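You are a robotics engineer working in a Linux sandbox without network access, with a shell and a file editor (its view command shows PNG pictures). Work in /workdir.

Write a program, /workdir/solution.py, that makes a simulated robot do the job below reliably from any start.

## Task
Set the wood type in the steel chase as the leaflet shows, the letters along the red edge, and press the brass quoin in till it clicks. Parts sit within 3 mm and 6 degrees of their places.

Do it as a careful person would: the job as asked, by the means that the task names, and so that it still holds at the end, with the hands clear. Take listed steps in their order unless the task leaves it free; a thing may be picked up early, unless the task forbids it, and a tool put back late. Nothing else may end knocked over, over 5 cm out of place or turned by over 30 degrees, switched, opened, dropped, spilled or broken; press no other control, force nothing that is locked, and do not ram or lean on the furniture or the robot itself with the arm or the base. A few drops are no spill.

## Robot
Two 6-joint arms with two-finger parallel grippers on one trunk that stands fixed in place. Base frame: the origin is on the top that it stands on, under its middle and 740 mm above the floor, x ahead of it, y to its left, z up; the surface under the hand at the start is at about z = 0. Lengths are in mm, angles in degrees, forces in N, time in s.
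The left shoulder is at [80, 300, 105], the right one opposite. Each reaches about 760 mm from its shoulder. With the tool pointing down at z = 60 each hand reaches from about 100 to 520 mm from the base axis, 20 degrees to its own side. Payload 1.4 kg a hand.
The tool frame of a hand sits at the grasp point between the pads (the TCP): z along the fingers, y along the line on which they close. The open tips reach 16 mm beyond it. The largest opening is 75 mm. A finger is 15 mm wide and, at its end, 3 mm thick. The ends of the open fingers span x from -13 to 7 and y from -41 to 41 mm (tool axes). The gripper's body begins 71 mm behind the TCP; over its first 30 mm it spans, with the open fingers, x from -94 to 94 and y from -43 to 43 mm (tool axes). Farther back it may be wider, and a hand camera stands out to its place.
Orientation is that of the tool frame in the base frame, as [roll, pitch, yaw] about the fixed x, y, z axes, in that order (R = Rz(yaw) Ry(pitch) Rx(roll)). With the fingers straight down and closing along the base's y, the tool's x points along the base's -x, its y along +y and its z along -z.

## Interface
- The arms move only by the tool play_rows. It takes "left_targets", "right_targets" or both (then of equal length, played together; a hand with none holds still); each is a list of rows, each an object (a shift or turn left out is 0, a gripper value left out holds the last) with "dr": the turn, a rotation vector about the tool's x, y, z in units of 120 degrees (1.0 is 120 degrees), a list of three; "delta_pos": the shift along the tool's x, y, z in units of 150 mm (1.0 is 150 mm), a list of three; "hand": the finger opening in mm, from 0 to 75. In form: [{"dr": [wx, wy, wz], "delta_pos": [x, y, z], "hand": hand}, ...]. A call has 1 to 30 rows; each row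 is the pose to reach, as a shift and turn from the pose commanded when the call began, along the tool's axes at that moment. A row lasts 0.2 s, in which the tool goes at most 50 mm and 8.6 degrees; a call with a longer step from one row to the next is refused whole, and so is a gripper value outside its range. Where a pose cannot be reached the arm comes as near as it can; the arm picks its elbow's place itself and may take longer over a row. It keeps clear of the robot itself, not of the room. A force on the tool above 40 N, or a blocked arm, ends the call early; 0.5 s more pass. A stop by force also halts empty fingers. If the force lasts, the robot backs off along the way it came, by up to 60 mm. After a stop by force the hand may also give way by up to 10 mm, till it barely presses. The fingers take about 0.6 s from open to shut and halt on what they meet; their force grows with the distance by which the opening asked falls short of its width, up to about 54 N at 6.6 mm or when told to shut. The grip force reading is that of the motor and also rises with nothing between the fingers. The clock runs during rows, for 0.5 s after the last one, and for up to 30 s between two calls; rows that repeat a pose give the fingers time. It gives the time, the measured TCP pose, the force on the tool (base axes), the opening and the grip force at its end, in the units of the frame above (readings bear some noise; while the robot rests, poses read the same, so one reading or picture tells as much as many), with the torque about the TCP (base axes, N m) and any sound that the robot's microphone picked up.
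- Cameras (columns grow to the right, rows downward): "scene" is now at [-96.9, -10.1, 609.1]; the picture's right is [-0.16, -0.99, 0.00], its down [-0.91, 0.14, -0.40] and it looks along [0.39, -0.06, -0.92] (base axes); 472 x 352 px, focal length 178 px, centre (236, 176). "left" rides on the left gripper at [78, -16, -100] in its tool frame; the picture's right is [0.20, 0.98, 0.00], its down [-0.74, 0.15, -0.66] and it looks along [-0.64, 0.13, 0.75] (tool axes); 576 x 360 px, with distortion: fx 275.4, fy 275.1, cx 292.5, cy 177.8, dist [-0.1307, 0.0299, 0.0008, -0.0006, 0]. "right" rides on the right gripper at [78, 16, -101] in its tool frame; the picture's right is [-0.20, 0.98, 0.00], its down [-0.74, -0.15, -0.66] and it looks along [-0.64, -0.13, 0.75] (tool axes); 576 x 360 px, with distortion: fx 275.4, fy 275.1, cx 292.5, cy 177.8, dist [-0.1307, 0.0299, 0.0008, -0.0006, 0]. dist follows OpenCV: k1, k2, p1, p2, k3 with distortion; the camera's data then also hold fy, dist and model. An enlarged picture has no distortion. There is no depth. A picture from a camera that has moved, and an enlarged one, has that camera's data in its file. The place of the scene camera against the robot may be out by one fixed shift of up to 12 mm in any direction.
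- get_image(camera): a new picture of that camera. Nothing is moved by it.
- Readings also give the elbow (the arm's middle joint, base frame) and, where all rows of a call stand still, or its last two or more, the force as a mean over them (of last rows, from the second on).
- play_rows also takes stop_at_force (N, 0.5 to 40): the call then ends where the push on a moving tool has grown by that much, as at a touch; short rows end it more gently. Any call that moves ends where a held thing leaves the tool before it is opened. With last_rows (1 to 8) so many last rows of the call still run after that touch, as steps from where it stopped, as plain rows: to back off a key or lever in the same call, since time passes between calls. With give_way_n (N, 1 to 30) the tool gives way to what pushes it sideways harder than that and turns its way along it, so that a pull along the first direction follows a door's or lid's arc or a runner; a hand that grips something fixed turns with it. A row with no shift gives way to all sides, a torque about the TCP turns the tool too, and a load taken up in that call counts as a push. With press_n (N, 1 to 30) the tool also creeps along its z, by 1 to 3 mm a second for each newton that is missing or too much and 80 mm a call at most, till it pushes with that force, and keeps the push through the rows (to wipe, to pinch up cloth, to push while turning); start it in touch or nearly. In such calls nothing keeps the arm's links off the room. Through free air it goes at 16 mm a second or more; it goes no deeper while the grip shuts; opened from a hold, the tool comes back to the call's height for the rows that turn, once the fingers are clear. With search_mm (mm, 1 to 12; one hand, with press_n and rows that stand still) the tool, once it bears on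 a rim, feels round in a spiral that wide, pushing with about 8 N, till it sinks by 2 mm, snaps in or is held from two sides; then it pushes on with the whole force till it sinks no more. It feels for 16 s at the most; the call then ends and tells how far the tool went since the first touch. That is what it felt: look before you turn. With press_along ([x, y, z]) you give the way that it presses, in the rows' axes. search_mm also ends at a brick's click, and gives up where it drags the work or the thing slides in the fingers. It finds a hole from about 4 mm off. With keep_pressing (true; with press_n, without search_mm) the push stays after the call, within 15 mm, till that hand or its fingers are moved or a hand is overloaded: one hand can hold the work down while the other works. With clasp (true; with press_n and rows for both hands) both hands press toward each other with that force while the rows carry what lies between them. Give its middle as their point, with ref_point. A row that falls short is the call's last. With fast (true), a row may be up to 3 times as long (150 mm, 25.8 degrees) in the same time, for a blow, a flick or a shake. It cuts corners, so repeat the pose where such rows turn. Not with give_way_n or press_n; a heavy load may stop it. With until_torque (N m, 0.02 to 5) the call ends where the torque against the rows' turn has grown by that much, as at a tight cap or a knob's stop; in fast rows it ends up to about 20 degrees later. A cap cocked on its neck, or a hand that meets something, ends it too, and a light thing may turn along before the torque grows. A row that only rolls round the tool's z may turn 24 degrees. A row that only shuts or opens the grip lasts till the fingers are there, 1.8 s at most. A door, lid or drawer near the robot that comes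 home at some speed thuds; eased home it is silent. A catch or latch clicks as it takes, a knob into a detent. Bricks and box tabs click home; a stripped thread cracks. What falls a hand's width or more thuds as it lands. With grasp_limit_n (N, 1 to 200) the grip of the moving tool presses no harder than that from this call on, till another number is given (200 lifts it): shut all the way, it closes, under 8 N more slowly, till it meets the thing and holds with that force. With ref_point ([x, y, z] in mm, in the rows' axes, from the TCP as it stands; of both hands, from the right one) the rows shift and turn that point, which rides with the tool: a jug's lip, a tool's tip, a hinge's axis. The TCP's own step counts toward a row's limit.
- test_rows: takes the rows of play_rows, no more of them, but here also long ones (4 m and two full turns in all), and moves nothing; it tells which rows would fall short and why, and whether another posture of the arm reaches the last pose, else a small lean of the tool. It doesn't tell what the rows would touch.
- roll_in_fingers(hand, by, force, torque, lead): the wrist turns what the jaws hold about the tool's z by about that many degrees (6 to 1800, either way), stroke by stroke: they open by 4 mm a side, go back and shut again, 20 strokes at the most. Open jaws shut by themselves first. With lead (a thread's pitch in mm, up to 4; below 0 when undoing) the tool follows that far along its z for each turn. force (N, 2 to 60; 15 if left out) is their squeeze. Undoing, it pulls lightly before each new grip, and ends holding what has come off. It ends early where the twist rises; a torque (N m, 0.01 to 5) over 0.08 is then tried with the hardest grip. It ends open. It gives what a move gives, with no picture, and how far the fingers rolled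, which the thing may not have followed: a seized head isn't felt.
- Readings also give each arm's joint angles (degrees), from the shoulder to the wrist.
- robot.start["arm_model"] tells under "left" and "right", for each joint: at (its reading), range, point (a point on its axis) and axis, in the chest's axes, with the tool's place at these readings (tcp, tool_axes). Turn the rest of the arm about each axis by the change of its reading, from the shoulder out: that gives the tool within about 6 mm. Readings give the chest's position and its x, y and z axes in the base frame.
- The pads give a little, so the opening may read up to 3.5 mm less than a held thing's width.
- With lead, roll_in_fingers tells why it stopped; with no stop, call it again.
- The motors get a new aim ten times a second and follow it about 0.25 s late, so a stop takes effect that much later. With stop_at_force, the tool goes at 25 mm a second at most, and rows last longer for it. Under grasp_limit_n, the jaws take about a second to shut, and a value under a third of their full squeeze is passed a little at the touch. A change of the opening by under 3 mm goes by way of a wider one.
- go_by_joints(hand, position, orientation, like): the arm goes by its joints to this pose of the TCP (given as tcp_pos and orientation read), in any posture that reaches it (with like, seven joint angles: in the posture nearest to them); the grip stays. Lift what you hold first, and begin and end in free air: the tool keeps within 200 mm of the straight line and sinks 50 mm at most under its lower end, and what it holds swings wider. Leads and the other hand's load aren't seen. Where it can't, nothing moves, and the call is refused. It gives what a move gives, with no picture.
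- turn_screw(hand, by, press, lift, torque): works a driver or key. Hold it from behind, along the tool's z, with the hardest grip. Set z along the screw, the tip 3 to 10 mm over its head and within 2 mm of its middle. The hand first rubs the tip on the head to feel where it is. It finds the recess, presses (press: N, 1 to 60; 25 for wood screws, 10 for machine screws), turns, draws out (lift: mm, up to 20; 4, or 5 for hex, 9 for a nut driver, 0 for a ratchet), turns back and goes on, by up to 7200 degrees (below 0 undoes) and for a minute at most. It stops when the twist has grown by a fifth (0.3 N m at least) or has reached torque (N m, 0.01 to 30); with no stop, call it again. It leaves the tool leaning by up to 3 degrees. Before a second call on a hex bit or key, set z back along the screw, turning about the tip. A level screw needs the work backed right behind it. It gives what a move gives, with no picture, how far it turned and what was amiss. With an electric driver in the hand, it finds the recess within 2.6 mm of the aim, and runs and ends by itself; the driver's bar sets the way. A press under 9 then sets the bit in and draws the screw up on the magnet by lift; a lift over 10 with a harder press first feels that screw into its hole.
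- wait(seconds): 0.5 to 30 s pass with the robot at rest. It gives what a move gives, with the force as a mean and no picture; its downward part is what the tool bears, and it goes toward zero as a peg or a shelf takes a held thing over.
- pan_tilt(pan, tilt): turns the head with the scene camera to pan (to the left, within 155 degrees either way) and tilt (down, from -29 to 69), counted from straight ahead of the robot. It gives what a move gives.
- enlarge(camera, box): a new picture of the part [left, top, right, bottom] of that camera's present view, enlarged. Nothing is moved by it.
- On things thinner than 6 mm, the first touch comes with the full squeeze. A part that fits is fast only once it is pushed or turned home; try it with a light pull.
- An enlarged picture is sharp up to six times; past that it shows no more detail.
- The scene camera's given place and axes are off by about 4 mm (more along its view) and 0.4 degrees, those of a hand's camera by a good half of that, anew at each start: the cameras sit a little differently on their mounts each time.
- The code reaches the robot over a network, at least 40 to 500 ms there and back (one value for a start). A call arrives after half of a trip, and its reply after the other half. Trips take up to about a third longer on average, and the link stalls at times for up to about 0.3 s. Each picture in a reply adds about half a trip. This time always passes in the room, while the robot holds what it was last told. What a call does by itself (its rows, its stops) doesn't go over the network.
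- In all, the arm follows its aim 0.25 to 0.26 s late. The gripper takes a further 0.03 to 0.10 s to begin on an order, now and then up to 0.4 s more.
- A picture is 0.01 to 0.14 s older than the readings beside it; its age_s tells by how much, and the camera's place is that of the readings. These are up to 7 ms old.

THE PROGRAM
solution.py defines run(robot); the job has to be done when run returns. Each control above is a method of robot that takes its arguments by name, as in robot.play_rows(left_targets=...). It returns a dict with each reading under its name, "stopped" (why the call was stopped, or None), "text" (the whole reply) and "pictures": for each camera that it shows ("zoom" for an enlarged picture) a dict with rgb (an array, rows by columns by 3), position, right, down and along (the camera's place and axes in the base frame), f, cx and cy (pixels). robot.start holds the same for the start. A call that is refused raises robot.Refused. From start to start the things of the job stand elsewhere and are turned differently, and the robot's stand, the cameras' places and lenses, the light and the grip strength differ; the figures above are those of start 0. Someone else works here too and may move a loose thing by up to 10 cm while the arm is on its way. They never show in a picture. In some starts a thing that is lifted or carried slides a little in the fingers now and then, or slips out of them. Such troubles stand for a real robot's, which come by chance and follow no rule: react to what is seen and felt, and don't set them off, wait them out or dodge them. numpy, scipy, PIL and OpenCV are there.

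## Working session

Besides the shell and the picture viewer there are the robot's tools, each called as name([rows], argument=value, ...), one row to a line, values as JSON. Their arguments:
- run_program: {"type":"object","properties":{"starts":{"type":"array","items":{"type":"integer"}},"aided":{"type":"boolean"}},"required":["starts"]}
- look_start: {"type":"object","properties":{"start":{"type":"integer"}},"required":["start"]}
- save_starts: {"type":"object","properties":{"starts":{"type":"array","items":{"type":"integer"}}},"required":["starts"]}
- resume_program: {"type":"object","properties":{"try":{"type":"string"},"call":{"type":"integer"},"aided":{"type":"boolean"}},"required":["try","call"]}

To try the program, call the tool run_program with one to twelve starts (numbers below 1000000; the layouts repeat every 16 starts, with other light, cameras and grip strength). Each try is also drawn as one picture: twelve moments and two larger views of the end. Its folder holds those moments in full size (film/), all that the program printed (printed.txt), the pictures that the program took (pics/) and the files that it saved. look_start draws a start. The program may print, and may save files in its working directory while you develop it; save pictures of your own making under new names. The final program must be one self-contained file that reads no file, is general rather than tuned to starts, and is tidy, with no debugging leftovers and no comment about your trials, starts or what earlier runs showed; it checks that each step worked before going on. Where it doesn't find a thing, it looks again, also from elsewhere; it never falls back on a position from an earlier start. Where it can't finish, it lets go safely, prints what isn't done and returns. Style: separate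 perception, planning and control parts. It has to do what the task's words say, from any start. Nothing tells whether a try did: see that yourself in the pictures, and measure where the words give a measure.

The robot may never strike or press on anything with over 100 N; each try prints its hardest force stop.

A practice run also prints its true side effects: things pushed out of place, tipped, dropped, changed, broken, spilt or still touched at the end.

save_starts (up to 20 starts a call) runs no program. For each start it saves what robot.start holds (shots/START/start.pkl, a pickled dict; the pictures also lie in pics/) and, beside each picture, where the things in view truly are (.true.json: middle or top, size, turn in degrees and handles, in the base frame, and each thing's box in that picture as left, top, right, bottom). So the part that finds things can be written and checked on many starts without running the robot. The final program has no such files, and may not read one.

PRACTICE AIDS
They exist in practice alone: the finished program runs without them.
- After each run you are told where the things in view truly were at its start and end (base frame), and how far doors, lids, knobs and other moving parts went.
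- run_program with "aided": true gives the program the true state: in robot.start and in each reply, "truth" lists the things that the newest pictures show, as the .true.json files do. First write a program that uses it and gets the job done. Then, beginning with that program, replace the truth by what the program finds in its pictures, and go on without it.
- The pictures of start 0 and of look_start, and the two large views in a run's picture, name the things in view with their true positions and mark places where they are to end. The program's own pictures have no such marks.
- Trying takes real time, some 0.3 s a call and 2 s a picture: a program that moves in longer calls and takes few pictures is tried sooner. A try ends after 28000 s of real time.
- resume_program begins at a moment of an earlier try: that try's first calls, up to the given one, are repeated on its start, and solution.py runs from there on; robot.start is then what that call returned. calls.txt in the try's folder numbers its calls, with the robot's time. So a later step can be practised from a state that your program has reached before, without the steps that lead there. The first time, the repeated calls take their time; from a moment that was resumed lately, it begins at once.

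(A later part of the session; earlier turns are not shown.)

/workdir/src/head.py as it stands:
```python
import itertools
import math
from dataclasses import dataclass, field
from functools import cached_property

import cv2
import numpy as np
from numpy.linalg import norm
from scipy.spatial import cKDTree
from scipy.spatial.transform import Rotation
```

View /workdir/pics/a.png

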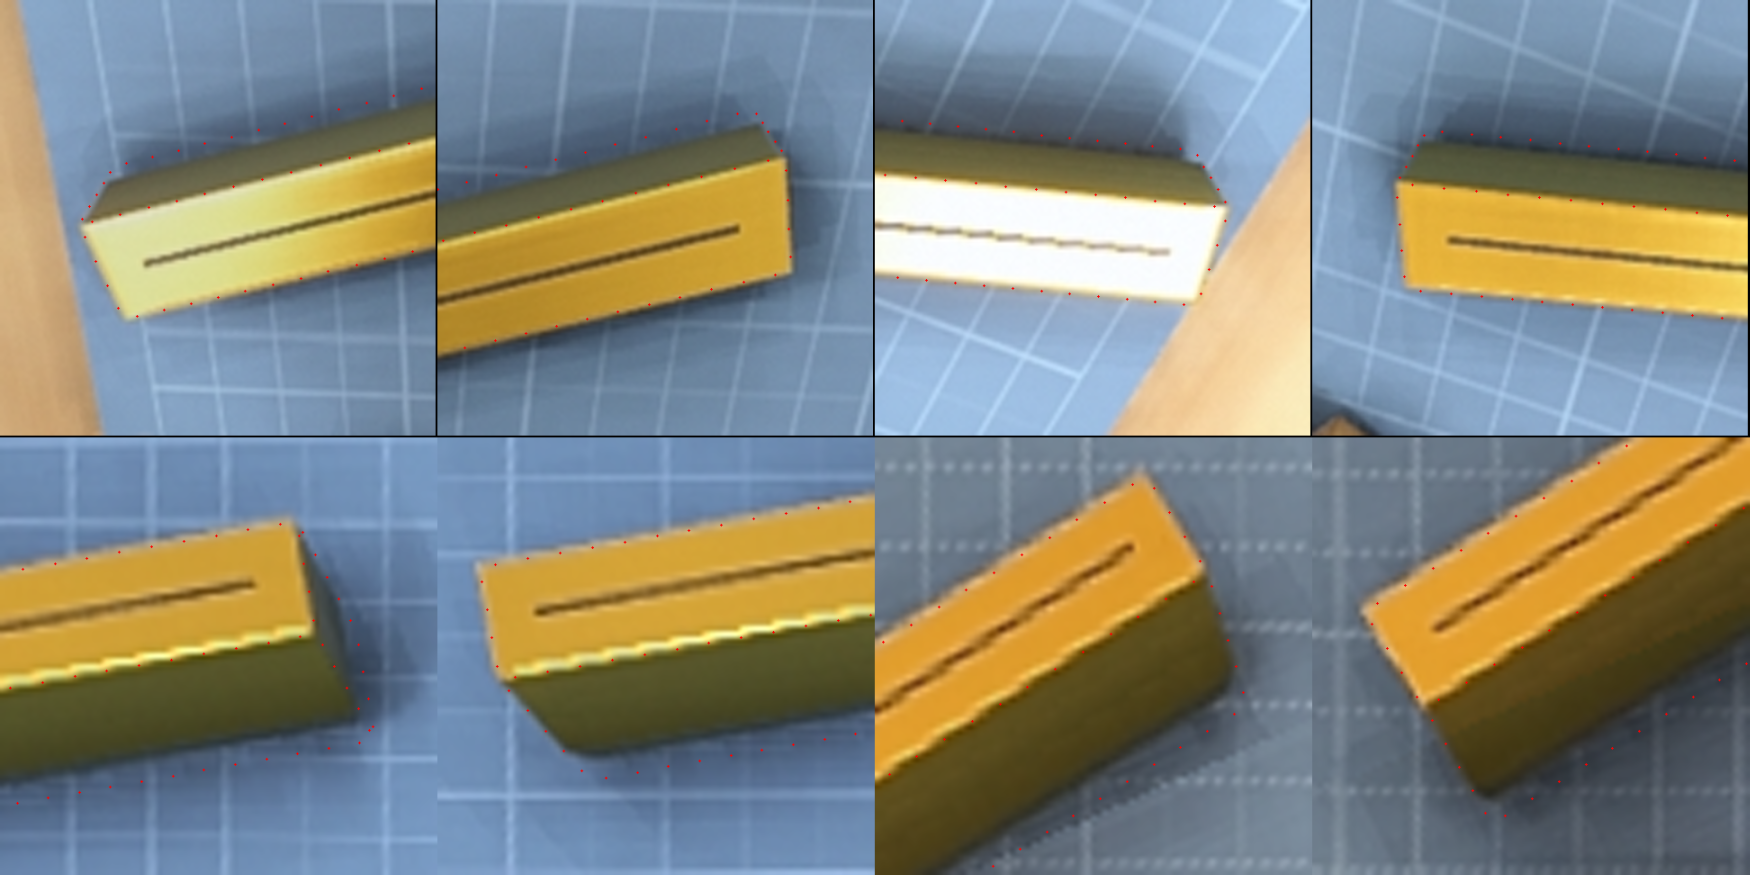

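```bash
cd /workdir; wc -l src/*.py; cat dev/build.py
```

```text
   10 src/head.py
   77 src/p0_geometry.py
  167 src/p1_things.py
  272 src/p2_view.py
  303 src/p3_things.py
   88 src/p5_kinematics.py
  193 src/p7_arm.py
 1110 total
import glob,sys
def source():
    return '\n\n\n'.join(open(f).read().strip('\n') for f in ['/workdir/src/head.py']+sorted(glob.glob('/workdir/src/p*.py')))+'\n'
if __name__=='__main__':
    s=source(); open('/workdir/dev/S.py','w').write(s)
    if len(sys.argv)>1: open('/workdir/solution.py','w').write(s)
```

```bash
cd /workdir; cat src/head.py src/p0_geometry.py src/p1_things.py | cut -c1-220
```

```text
import itertools
import math
from dataclasses import dataclass, field
from functools import cached_property

import cv2
import numpy as np
from numpy.linalg import norm
from scipy.spatial import cKDTree
from scipy.spatial.transform import Rotation
# ======================================================================================
# Geometry: poses are 4 x 4 matrices, lengths mm, angles degrees
# ======================================================================================

EX, EY, EZ = np.eye(3)
BALL = np.array([np.divide(way, norm(way)) for way in itertools.product((-1, 0, 1), repeat=3) if any(way)])


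def pose_of(position=(0, 0, 0), rotation=None):
    pose = np.eye(4)
    pose[:3, 3] = position
    if rotation is not None:
        pose[:3, :3] = rotation
    return pose


def turn(vector):
    """Rotation matrix of a rotation vector in degrees."""
    return cv2.Rodrigues(np.radians(np.asarray(vector, float)))[0]


def turn_vector(rotation):
    return Rotation.from_matrix(rotation).as_rotvec(degrees=True)


def inverse(pose):
    return pose_of(-pose[:3, :3].T @ pose[:3, 3], pose[:3, :3].T)


def apply(pose, points):
    return np.asarray(points, float) @ pose[:3, :3].T + pose[:3, 3]


def shifted(pose, shift):
    return pose_of(pose[:3, 3] + shift, pose[:3, :3])


def nudged(pose, step):
    """The pose shifted by step[:3] and turned about its own origin by step[3:], in outer axes."""
    return pose_of(pose[:3, 3] + step[:3], turn(step[3:]) @ pose[:3, :3])


def step_between(start, end):
    """The step that nudges start into end."""
    return np.r_[end[:3, 3] - start[:3, 3], turn_vector(end[:3, :3] @ start[:3, :3].T)]


def gap_between(start, end):
    """Distance and angle between two poses."""
    step = step_between(start, end)
    return norm(step[:3]), norm(step[3:])


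def unit(vectors):
    return vectors / np.maximum(norm(vectors, axis=-1, keepdims=True), 1e-9)


def angle_about(axis, start, end):
    """The turn about axis that brings start closest to end."""
    (a, b, c), (d, e, f), (g, h, i) = axis, start, end
    sine = a * (e * i - f * h) + b * (f * g - d * i) + c * (d * h - e * g)
    return math.degrees(math.atan2(sine, start @ end - (axis @ start) * (axis @ end)))


def turn_onto(start, end):
    """The least rotation that takes the direction start to the direction end."""
    axis = unit(np.cross(start, end))
    return turn(axis * angle_about(axis, start, end))


def box_corners(low, high):
    return np.array(list(itertools.product(*zip(low, high))), float)


def spread(sizes):
    """Information matrix of independent errors of these sizes."""
    return np.diag(1 / np.square(np.asarray(sizes, float)))
# ======================================================================================
# The things of the job
# ======================================================================================
# A thing's own frame has its origin under its middle. As it lies in the finished forme,
# x points to the robot's right, y to the red edge and z up.

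GRID = 10.0                         # pitch of the lines on the mat
MAT_SIZE, MAT_TOP = np.array([300.0, 800.0]), 6.0
TABLE = (-20, -750), (500, 750)     # the area in which things are looked for
OPENING = np.array([121.0, 89.0])   # the inside of the chase
WALL, FLOOR = 12.0, 0.5             # heights of its bars and of its floor
RELIEF = 3.0                        # how far a glyph stands out of its block

# Outlines of the glyphs as seen on the blocks, in tenths of a mm
GLYPHS = {
    "O": "83,0 79,38 68,70 50,96 27,112 0,118 -27,112 -50,96 -68,70 -79,38 -83,0 -79,-38 -68,-70 -50,-96 "
         "-27,-112 0,-118 27,-112 50,-96 68,-70 79,-38 / 45,0 43,25 37,44 28,59 16,68 0,71 -16,68 -28,59 "
         "-37,44 -43,25 -45,0 -43,-25 -37,-44 -28,-59 -16,-68 0,-71 16,-68 28,-59 37,-44 43,-25",
    "bat": "-156,-21 -156,-27 -132,-13 -122,-15 -113,-22 -102,-54 -80,-36 -63,-40 -58,-45 -46,-74 -31,-64 "
           "-17,-82 -5,-89 5,-89 12,-86 29,-66 33,-66 46,-74 58,-45 75,-36 80,-36 102,-54 112,-24 127,-13 "
           "156,-26 138,54 95,85 89,81 60,43 37,27 34,30 35,49 30,85 9,56 -9,56 -29,86 -35,48 -34,30 -36,28 "
           "-55,39 -89,83 -95,85 -138,54",
    "S": "-4,118 -26,113 -36,108 -49,96 -61,71 -62,56 -60,53 -22,52 -19,54 -15,66 -8,73 8,76 14,74 23,64 24,46"
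         " 16,34 -28,13 -49,-2 -60,-16 -64,-26 -67,-54 -62,-78 -55,-91 -41,-106 -21,-116 9,-118 34,-110 54,-93"
         " 66,-68 67,-53 65,-51 26,-50 21,-64 10,-75 -1,-76 -11,-75 -20,-68 -23,-60 -23,-46 -21,-41 -7,-28 "
         "31,-11 55,8 66,31 67,62 59,88 43,106 18,117",
    "Y": "94,118 44,117 4,27 0,23 -10,38 -45,116 -95,115 -25,-37 -23,-112 -21,-117 24,-116 24,-45 26,-36 "
         "96,115",
    "pumpkin": "-93,50 -107,43 -119,29 -130,2 -133,-25 -131,-45 -118,-78 -104,-92 -87,-97 -85,-94 -96,-66 -101,-31 "
               "-97,14 -85,45 -86,50 / 86,51 85,46 97,18 102,-20 99,-62 86,-95 92,-98 107,-91 124,-69 132,-43 "
               "133,-11 126,17 115,36 104,46 / -53,63 -68,54 -84,33 -93,1 -95,-24 -91,-59 -80,-88 -60,-106 -43,-110 "
               "-31,-105 -29,-100 -41,-54 -42,-6 -38,24 -28,56 -37,62 / 45,64 37,62 29,56 37,28 42,-6 41,-61 31,-105"
               " 42,-110 52,-110 63,-105 73,-95 85,-72 92,-41 93,-7 85,27 74,48 62,59 / -3,69 -20,54 -29,33 -34,8 "
               "-36,-35 -31,-72 -23,-95 -10,-111 -5,-114 4,-114 16,-104 22,-93 33,-55 36,-27 33,15 26,40 14,61 5,68 "
               "/ -7,114 -14,88 -14,78 14,78 15,87 10,112 7,115",
    "word": "-174,-54 -180,-66 -191,-68 -194,-65 -179,-53 / 58,-51 58,-60 52,-67 46,-69 39,-65 42,-60 / -192,-22 "
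            "-181,-36 -181,-40 -190,-50 -197,-52 -199,-50 -199,-37 -196,-25 / 39,-21 44,-23 53,-38 46,-48 36,-52 "
            "34,-50 34,-35 / -147,-7 -142,-5 -135,-9 -127,-17 -118,-33 -123,-34 -136,-25 -145,-16 / 66,36 65,26 "
            "71,20 82,19 87,23 87,30 81,37 69,38 / -52,40 -47,36 -44,25 -50,31 / -243,-38 -229,-57 -216,-63 "
            "-204,-76 -194,-80 -173,-78 -159,-63 -143,-74 -128,-79 -107,-77 -93,-63 -73,-74 -59,-73 -53,-69 "
            "-50,-63 -50,-51 -55,-34 -55,-26 -52,-23 -46,-24 -39,-32 -20,-72 -14,-77 -9,-77 -5,-73 2,-57 16,-63 "
            "27,-75 40,-80 60,-77 73,-63 91,-73 103,-75 115,-70 122,-56 133,-57 142,-53 146,-48 149,-48 171,-73 "
            "179,-77 190,-77 196,-71 201,-60 216,-73 227,-76 239,-68 243,-55 236,-22 225,-7 217,-8 215,-11 "
            "226,-47 225,-59 219,-61 211,-53 195,-27 190,-12 181,-8 176,-15 181,-41 181,-60 177,-62 158,-39 "
            "150,-22 148,-8 143,-1 135,0 130,-6 135,-26 135,-41 131,-47 125,-47 117,-38 112,-23 101,-5 94,1 88,2 "
            "83,-2 83,-6 103,-48 103,-59 98,-63 92,-63 80,-54 69,-36 55,-25 41,-3 39,8 34,13 27,11 26,-6 17,-31 "
            "15,-49 11,-51 5,-47 -4,-33 -17,8 -38,52 -53,73 -63,79 -69,76 -72,68 -66,39 -47,5 -27,-15 -23,-28 "
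            "-25,-30 -34,-18 -49,-6 -61,-5 -68,-8 -74,-16 -76,-27 -67,-57 -70,-63 -77,-62 -92,-47 -102,-26 "
            "-119,-6 -133,3 -144,6 -153,5 -160,0 -160,-19 -145,-37 -130,-45 -116,-48 -112,-52 -113,-62 -119,-67 "
            "-133,-67 -147,-59 -158,-48 -163,-37 -171,-32 -187,-13 -193,5 -200,13 -206,10 -206,-4 -216,-35 "
            "-217,-51 -223,-52 -238,-36",
    "K": "-84,116 -10,1 -88,-116 -33,-116 28,-28 36,-22 39,-42 41,-116 86,-117 88,-115 87,116 50,117 41,115 "
         "39,35 36,21 15,46 -33,116",
    "P": "-17,69 -8,73 18,73 26,70 28,16 25,13 -4,11 -13,13 -22,20 -28,34 -28,51 -25,60 / -34,112 -47,105 "
         "-59,94 -73,65 -75,33 -73,19 -66,2 -50,-17 -33,-27 -15,-32 24,-34 28,-38 31,-116 71,-117 74,-115 "
         "75,-76 74,115 72,117 -10,117",
}


@dataclass
class Edges:
    """Points along the edges of a thing."""
    points: np.ndarray
    tangents: np.ndarray    # on a glyph, the ink lies to their left
    faces: np.ndarray       # normals of the two faces that meet there
    inked: np.ndarray       # whether they belong to the glyph

    @staticmethod
    def of_line(start, end, faces, inked, spacing):
        count = max(round(norm(end - start) / spacing), 1)
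        points = start + np.outer((np.arange(count) + 0.5) / count, end - start)
        return Edges(points, np.tile(unit(end - start), (count, 1)), np.tile(faces, (count, 1, 1)),
                     np.full(count, inked))

    @staticmethod
    def of_box(low, high, spacing):
        lines = []
        for start, end in itertools.combinations(box_corners(low, high), 2):
            if np.count_nonzero(start != end) == 1:
                faces = np.diag(np.where(start == low, -1.0, 1.0))[start == end]
                lines.append(Edges.of_line(start, end, faces, False, spacing))
        return Edges.joined(lines)

    @staticmethod
    def joined(pieces):
        return Edges(*(np.concatenate(column) for column in zip(*(vars(piece).values() for piece in pieces))))

    def only(self, chosen):
        return Edges(*(column[chosen] for column in vars(self).values()))

    def at(self, pose):
        return Edges(apply(pose, self.points), self.tangents @ pose[:3, :3].T, self.faces @ pose[:3, :3].T, self.inked)

    def facing(self, eye):
        """How squarely each of the two faces is turned to the eye."""
        return (self.faces * unit(eye - self.points)[:, None]).sum(2)


class Kind:
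    """A kind of thing: a box, which may bear a glyph."""

    def __init__(self, name, width, depth, height, reversible=False):
        self.name, self.width, self.depth, self.body = name, width, depth, height
        self.reversible = reversible        # the same after half a turn
        self.outlines = [np.array([pair.split(",") for pair in outline.split()], float) / 10
                         for outline in GLYPHS[name].split("/")] if name in GLYPHS else []
        self.is_block = bool(self.outlines)
        self.height = height + RELIEF * self.is_block
        self.low = np.array([-width / 2, -depth / 2, 0])
        self.high = np.array([width / 2, depth / 2, self.height])
        self.middle = EZ * height / 2
        self.solids = [(self.low, np.r_[self.high[:2], height])]

    def ink(self, points):
        """Which points of the face (x, y) lie on the glyph."""
        within = [[cv2.pointPolygonTest(outline.astype(np.float32), (x, y), False) > 0 for x, y in points.tolist()]
                  for outline in self.outlines]
        return np.sum(within, 0) % 2 == 1

    @cached_property
    def edges(self):
        pieces = [Edges.of_box(self.low, np.r_[self.high[:2], self.body], 2.5 if self.is_block else 4)]
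        for outline in self.outlines:
            corners = np.c_[outline, np.full(len(outline), self.height)]
            line = Edges.joined([Edges.of_line(start, end, [EZ, EZ], True, 1.8)
                                 for start, end in zip(corners, np.roll(corners, -1, 0))])
            if self.ink((line.points + 0.15 * np.cross(EZ, line.tangents))[:, :2]).mean() < 0.5:
                line.tangents = -line.tangents
            pieces.append(line)
        return Edges.joined(pieces)

    @cached_property
    def face(self):
        """A raster of points over the glyph's plane, and how much of each is ink."""
        x, y = np.meshgrid(*(np.arange(-half + 0.5, half, 0.25) for half in self.high[:2]))
        ink = self.ink(np.c_[x.ravel(), y.ravel()]).reshape(x.shape).astype(np.float32)
        points = np.dstack([x, y, np.full(x.shape, self.height)])
        return points[::2, ::2], cv2.GaussianBlur(ink, (0, 0), 1.2)[::2, ::2]


class Chase(Kind):
    """The steel frame; only the rims of its top face are sharp enough to go by."""

    def __init__(self, width, depth):
        super().__init__("chase", width, depth, WALL)
        (left, near, _), (right, far, _), (x, y) = self.low, self.high, OPENING / 2
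        self.solids = [(np.array([a, b, 0]), np.array([c, d, WALL])) for a, b, c, d in (
            (left, near, -x, far), (x, near, right, far), (left, near, right, -y), (left, y, right, far))]

    @cached_property
    def edges(self):
        outer = Edges.of_box(self.low + [0.5, 0.5, 0], self.high - [0.5, 0.5, 0], 4)
        inner = Edges.of_box(np.r_[-OPENING / 2 - 0.5, 0], np.r_[OPENING / 2 + 0.5, WALL], 4)
        rims = Edges.joined([outer, inner])
        return rims.only(rims.points[:, 2] == WALL)


CHASE = Chase(147, 115)
Y, K, P, S = (Kind(name, width, 28, 20) for name, width in (("Y", 23), ("K", 21.5), ("P", 18.5), ("S", 17)))
O = Kind("O", 20, 28, 20, reversible=True)
BAT, WORD, PUMPKIN = (Kind(name, width, 30, 20) for name, width in (("bat", 36), ("word", 53), ("pumpkin", 31)))
STRIP = Kind("strip", 120, 8, 18, reversible=True)
QUOIN = Kind("quoin", 120, 14, 20, reversible=True)

# The leaflet's forme, row by row from the red edge and from left to right
FORME = [[Y, K, O, O, P, S], [STRIP], [BAT, WORD, PUMPKIN], [STRIP], [QUOIN]]
KINDS = list(dict.fromkeys(itertools.chain(*FORME)))
```

```bash
cd /workdir; cat src/p2_view.py
```

```text
# ======================================================================================
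# Perception: pictures, and where they were taken
# ======================================================================================

MAT_TONE = np.array([-0.4, 2.5, 0.0])


class View:
    """A picture with its lens and the pose of its camera."""

    def __init__(self, picture):
        self.rgb = picture["rgb"]
        self.size = np.array(self.rgb.shape[1::-1])
        self.focal = np.array([picture["f"], picture.get("fy", picture["f"])])
        self.centre = np.array([picture["cx"], picture["cy"]]) - 0.5
        self.distortion = np.array(picture.get("dist", np.zeros(5)), float)
        axes = np.array([picture["right"], picture["down"], picture["along"]], float).T
        self.pose = pose_of(picture["position"], Rotation.from_matrix(axes).as_matrix())
        self.clear = np.pad(np.ones(self.size[::-1] - 4, bool), 2)

    @property
    def eye(self):
        return self.pose[:3, 3]

    def _bend(self, flat):
        k1, k2, p1, p2, k3 = self.distortion
        x, y = flat[..., 0], flat[..., 1]
        r2 = np.minimum(x * x + y * y, 3)
        gain = r2 * (k1 + r2 * (k2 + r2 * k3))
        return np.stack([x * gain + 2 * p1 * x * y + p2 * (r2 + 2 * x * x),
                         y * gain + 2 * p2 * x * y + p1 * (r2 + 2 * y * y)], -1)

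    def project(self, points):
        local = (np.asarray(points, float) - self.eye) @ self.pose[:3, :3]
        flat = local[..., :2] / np.maximum(local[..., 2:], 1)
        if self.distortion.any():
            flat = flat + self._bend(flat)
        return flat * self.focal + self.centre

    def rays(self, pixels):
        """Directions of pixels in the camera's own axes."""
        bent = flat = (np.asarray(pixels, float) - self.centre) / self.focal
        for _ in range(10 if self.distortion.any() else 0):
            flat = bent - self._bend(flat)
        return np.concatenate([flat, np.ones_like(flat[..., :1])], -1)

    def on_level(self, pixels, height):
        """Where the rays of pixels meet the level plane at that height."""
        rays = self.rays(pixels) @ self.pose[:3, :3].T
        return self.eye + rays * (height - self.eye[2]) / np.minimum(rays[..., 2:], -1e-3)

    def shows(self, pixels):
        """Which pixels lie in the picture and aren't hidden by the robot."""
        columns, rows = np.moveaxis(np.clip(np.round(pixels), 0, self.size - 1).astype(int), -1, 0)
        return self.clear[rows, columns]

    def hide(self, points):
        """Marks the hull of these points as blocked from sight."""
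        corners = np.clip(self.project(points), -9000, 9000).astype(np.int32)
        self.clear = cv2.fillConvexPoly(self.clear.astype(np.uint8), cv2.convexHull(corners), 0) > 0

    def scale(self, point):
        """Pixels per mm at that point."""
        return self.focal[0] / max((point - self.eye) @ self.pose[:3, 2], 1)

    @cached_property
    def colours(self):
        return cv2.GaussianBlur(self.rgb.astype(np.float32), (0, 0), 0.7)

    @cached_property
    def tones(self):
        """Warmth, lightness and purpleness, with the colour cast judged by the mat and taken out."""
        tones = np.log(self.colours + 15) @ np.float32([[1, 0.17, 0.5], [0, 0.17, -1], [-1, 0.17, 0.5]])
        few = tones[::3, ::3].reshape(-1, 3)
        cool = few[(few[:, 0] < -0.12) & (few[:, 1] > 2.1)]
        if len(cool) > 0.02 * len(few):
            tones -= np.float32((np.median(cool, 0) - MAT_TONE) * [1, 0, 1])
        return tones

    @cached_property
    def blue(self):
        return is_blue(self.tones)


def match_exposure(tiles, whole):
    """Gives enlarged parts of a picture the exposure of the whole."""
    for tile in tiles:
        small = cv2.resize(tile.rgb, (40, 30), interpolation=cv2.INTER_AREA)
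        pixels = (np.dstack(np.meshgrid(np.arange(40), np.arange(30))) + 0.5) * tile.size / [40, 30]
        wanted = sample(whole.colours, tile.rays(pixels)[..., :2] * whole.focal + whole.centre)
        fair = np.maximum(small, wanted).max(2) < 235
        if fair.sum() > 20:
            tile.rgb = tile.rgb * np.float32(wanted[fair].mean(0) / small[fair].mean(0))


def top_view(views, low, high, height, scale):
    """Views from one eye, pieced together as a picture of the level area from low to high."""
    eye = views[0].eye
    columns, rows = ((np.array(high) - low)[::-1] * scale).astype(int)
    top = View({"rgb": np.zeros((rows, columns, 3), np.float32), "f": (eye[2] - height) * scale,
                "cx": (high[1] - eye[1]) * scale, "cy": (high[0] - eye[0]) * scale,
                "position": eye, "right": -EY, "down": -EX, "along": -EZ})
    ground = top.on_level(np.dstack(np.meshgrid(np.arange(columns), np.arange(rows))), height)
    shown = np.zeros((rows, columns), bool)
    for view in views:
        corners = view.size * box_corners([0, 0], [1, 1])
        reached = np.clip(top.project(view.on_level(corners, height)), 0, top.size).astype(int)
        (left, upper), (right, lower) = (reached.min(0), reached.max(0)) if len(views) > 1 else ((0, 0), top.size)
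        if left < right and upper < lower:
            area = np.s_[upper:lower, left:right]
            pixels = view.project(ground[area])
            taken = view.shows(pixels)
            painted = taken | ~shown[area] & ((pixels >= 0) & (pixels < view.size)).all(2)
            top.rgb[area][painted] = sample(view.rgb, pixels)[painted]
            shown[area] |= taken
    top.clear &= shown
    return top


def sample(image, pixels):
    """The image's values at these (rows x columns x 2) pixel positions."""
    pixels = np.asarray(pixels, np.float32)
    return cv2.remap(image, pixels[..., 0], pixels[..., 1], cv2.INTER_LINEAR,
                     borderMode=cv2.BORDER_REPLICATE)


def is_blue(tones):
    return tones[..., 0] < MAT_TONE[0] / 2


def grid_lines(view):
    """Rays to points on the mat's light lines, and the planes through the eye that hold them."""
    image = cv2.GaussianBlur(view.rgb.astype(np.float32), (0, 0), 1.0)
    on_mat = cv2.erode((view.blue & view.clear).astype(np.uint8), np.ones((7, 7)), borderValue=0) > 0
    grey = np.log(image.mean(2) + 5)
    gx, gy, gxx, gyy, gxy = (cv2.Sobel(grey, cv2.CV_32F, dx, dy, scale=2 ** (dx + dy) / 16)
                             for dx, dy in ((1, 0), (0, 1), (2, 0), (0, 2), (1, 1)))
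    root = np.hypot((gxx - gyy) / 2, gxy)
    across, along = (gxx + gyy) / 2 - root, (gxx + gyy) / 2 + root
    angle = np.arctan2(cv2.GaussianBlur(-gxy, (0, 0), 1.5), cv2.GaussianBlur((gyy - gxx) / 2, (0, 0), 1.5)) / 2
    offset = -(gx * np.cos(angle) + gy * np.sin(angle)) / np.minimum(across, -1e-6)
    found = on_mat & (across < -0.006) & (np.abs(offset) < 0.6) & (np.abs(along) < -0.5 * across)
    normals = np.stack([np.cos(angle[found]), np.sin(angle[found])], 1)
    pixels = np.argwhere(found)[:, ::-1] + offset[found][:, None] * normals
    if len(pixels) < 50:
        return np.zeros((0, 3)), np.zeros((0, 3))
    tangents, tree = normals[:, ::-1] * [-1, 1], cKDTree(pixels)
    for span in (4, 9):
        (miss_a, a), (miss_b, b) = tree.query(pixels + span * tangents), tree.query(pixels - span * tangents)
        met = np.maximum(miss_a, miss_b) < 1.3
        tangents = np.where(met[:, None], unit(pixels[a] - pixels[b]), tangents)
    rays = view.rays(pixels[met])
    return rays, unit(np.cross(rays, view.rays((pixels + tangents)[met])))


def square_to_grid(rotation, planes):
    """Turns the camera till the lines run along the axes; tells for each line the axis it crosses."""
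    for tolerance in (0.15, 0.1, 0.07, 0.05, 0.03, 0.02, 0.02, 0.02):
        normals = planes @ rotation.T
        crosses = (np.abs(normals[:, 1]) > np.abs(normals[:, 0])).astype(int)
        directions = np.eye(3)[1 - crosses]
        misfit = (normals * directions).sum(1)
        slope = np.cross(normals, directions)
        weighted = slope.T / (1 + (misfit / tolerance) ** 2) ** 2
        rotation = turn(np.degrees(-np.linalg.solve(weighted @ slope + 0.05 * np.eye(3), weighted @ misfit))) @ rotation
    return rotation, crosses, np.abs(misfit) < 0.08


def grid_guesses(rotation, eye, rays, crosses):
    """Camera poses near this one at which the lines fall into step with the grid, best first."""
    few = slice(None, None, len(rays) // 500 + 1)
    rays, crosses = rays[few], crosses[few]
    heights = eye[2] + np.arange(-18, 18.1, 0.4)
    guesses = []
    for lean in itertools.product((-0.5, 0, 0.5), repeat=2):
        leaned = turn(np.r_[lean, 0] * min(1, 200 / eye[2])) @ rotation
        flat = rays @ leaned.T
        flat = flat[:, :2] / -flat[:, 2:]
        weight = np.exp(-((flat - np.median(flat, 0)) ** 2).sum(1) / 0.6)
        beat = np.stack([np.exp(2j * np.pi / GRID * np.outer(heights, flat[crosses == k, k]).astype(np.float32))
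                         @ weight[crosses == k] for k in (0, 1)], 1)
        best = np.abs(beat).sum(1).argmax()
        position = np.r_[-np.angle(beat[best]) * GRID / (2 * np.pi), heights[best]]
        guesses.append((np.abs(beat[best]).sum(), pose_of(position, leaned)))
    return [pose for _, pose in sorted(guesses, key=lambda guess: -guess[0])]


def lock_to_grid(camera, rays, crosses, focal):
    """Refines a camera pose on the grid; gives it with its information and the share of lines met."""
    axes = np.eye(3)[crosses]
    for tolerance in (3, 2, 1.5, 1, 0.7, 0.5, 0.4, 0.4):
        world = rays @ camera[:3, :3].T
        reach = (world * axes).sum(1) / -world[:, 2]
        gradient = camera[2, 3] * (axes + reach[:, None] * EZ) / -world[:, 2:]
        mm_per_pixel = norm(gradient, axis=1) / focal
        misfit = ((camera[crosses, 3] + camera[2, 3] * reach + GRID / 2) % GRID - GRID / 2) / mm_per_pixel
        slope = np.c_[axes[:, :2], reach, np.radians(np.cross(world, gradient))] / mm_per_pixel[:, None]
        weighted = slope.T / (1 + (misfit / tolerance) ** 2) ** 2
        information = weighted @ slope + 1e-3 * np.eye(6)
        camera = nudged(camera, -np.linalg.solve(information, weighted @ misfit))
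    share = min(np.mean(np.abs(misfit[crosses == k]) < 0.8) for k in (0, 1))
    return camera, information, share


def locate_on_grid(views, grid):
    """The true pose of the camera that took these views, to the nearest grid cell of its given
    pose; None where too little of the mat shows. grid is the frame of a crossing of lines."""
    rays, planes = (np.vstack(each) for each in zip(*map(grid_lines, views)))
    given = inverse(grid) @ views[0].pose
    below = (rays @ given[:3, :3].T)[:, 2] < -0.4 * norm(rays, axis=1)
    few = slice(None, None, int(below.sum()) // 12000 + 1)
    rays, planes = rays[below][few], planes[below][few]
    if len(rays) < 400:
        return None
    rotation, crosses, straight = square_to_grid(given[:3, :3], planes)
    rays, crosses = rays[straight], crosses[straight]
    if min(np.sum(crosses == 0), np.sum(crosses == 1)) < 120:
        return None
    for guess in grid_guesses(rotation, given[:3, 3], rays, crosses)[:4]:
        camera, information, share = lock_to_grid(guess, rays, crosses, views[0].focal[0])
        if share > 0.8 and np.linalg.inv(information)[2, 2] < 0.5 ** 2:
            middle = np.median(rays, 0)
            spots = [pose[:3, 3] - pose[:3, :3] @ middle * pose[2, 3] / (pose[2, :3] @ middle)
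                     for pose in (given, camera)]
            return grid @ shifted(camera, np.round((spots[0] - spots[1]) / GRID) * GRID)
    return None


@dataclass
class Mat:
    """The cutting mat; its pose is that of the middle of its top, where two lines cross."""
    pose: np.ndarray

    def inset(self, points):
        """How far inside the mat's border points lie."""
        return (MAT_SIZE / 2 - np.abs(apply(inverse(self.pose), points)[..., :2])).min(-1)

    def ground(self, points):
        return np.where(self.inset(points) > 0, MAT_TOP, 0.0)

    def borders_near(self, point, reach):
        """The outward directions of the borders within reach of a point."""
        local = apply(inverse(self.pose), point)
        inset = MAT_SIZE / 2 - np.abs(local[:2])
        return [self.pose[:3, k] * np.sign(local[k]) for k in (0, 1) if abs(inset[k]) < reach and inset.min() > -reach]


def find_mat(whole, tiles):
    """The mat and the true pose of the camera, from a whole picture and its enlarged tiles."""
    rough = top_view([whole], *TABLE, MAT_TOP, 0.25)
    blue = cv2.morphologyEx((rough.blue & rough.clear).astype(np.uint8), cv2.MORPH_OPEN, np.ones((7, 7)))
    if blue.sum() < 2000:
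        return None
    spots = rough.on_level(np.argwhere(blue)[:, ::-1], MAT_TOP)
    middle, _, angle = cv2.minAreaRect(spots[:, :2].astype(np.float32))
    grid = pose_of([*middle, MAT_TOP], turn(EZ * ((angle + 45) % 90 - 45)))
    camera = locate_on_grid(tiles, grid)
    if camera is None:
        return None
    central = whole.project(grid[:3, 3])
    whole.pose = camera
    drift = grid[:3, 3] - whole.on_level(central, MAT_TOP)
    grid, camera = shifted(grid, drift), shifted(camera, drift)
    for view in (whole, *tiles):
        view.pose = camera
    fine = top_view(tiles, *TABLE, MAT_TOP, 0.5)
    cells = np.dstack(np.meshgrid(np.arange(-30, 30) + 0.5, np.arange(-65, 65) + 0.5, [0], indexing="ij"))
    pixels = fine.project(apply(grid, GRID * cells))
    votes = (np.where(is_blue(sample(fine.tones, pixels)), 1, -0.3) * fine.shows(pixels)).astype(np.float32)
    cover = cv2.matchTemplate(votes, np.ones((MAT_SIZE / GRID).astype(int), np.float32), cv2.TM_CCORR)
    corner = GRID * (cells[np.unravel_index(cover.argmax(), cover.shape)][:2] - 0.5)
    return Mat(grid @ pose_of([*(corner + MAT_SIZE / 2), 0])), camera
```

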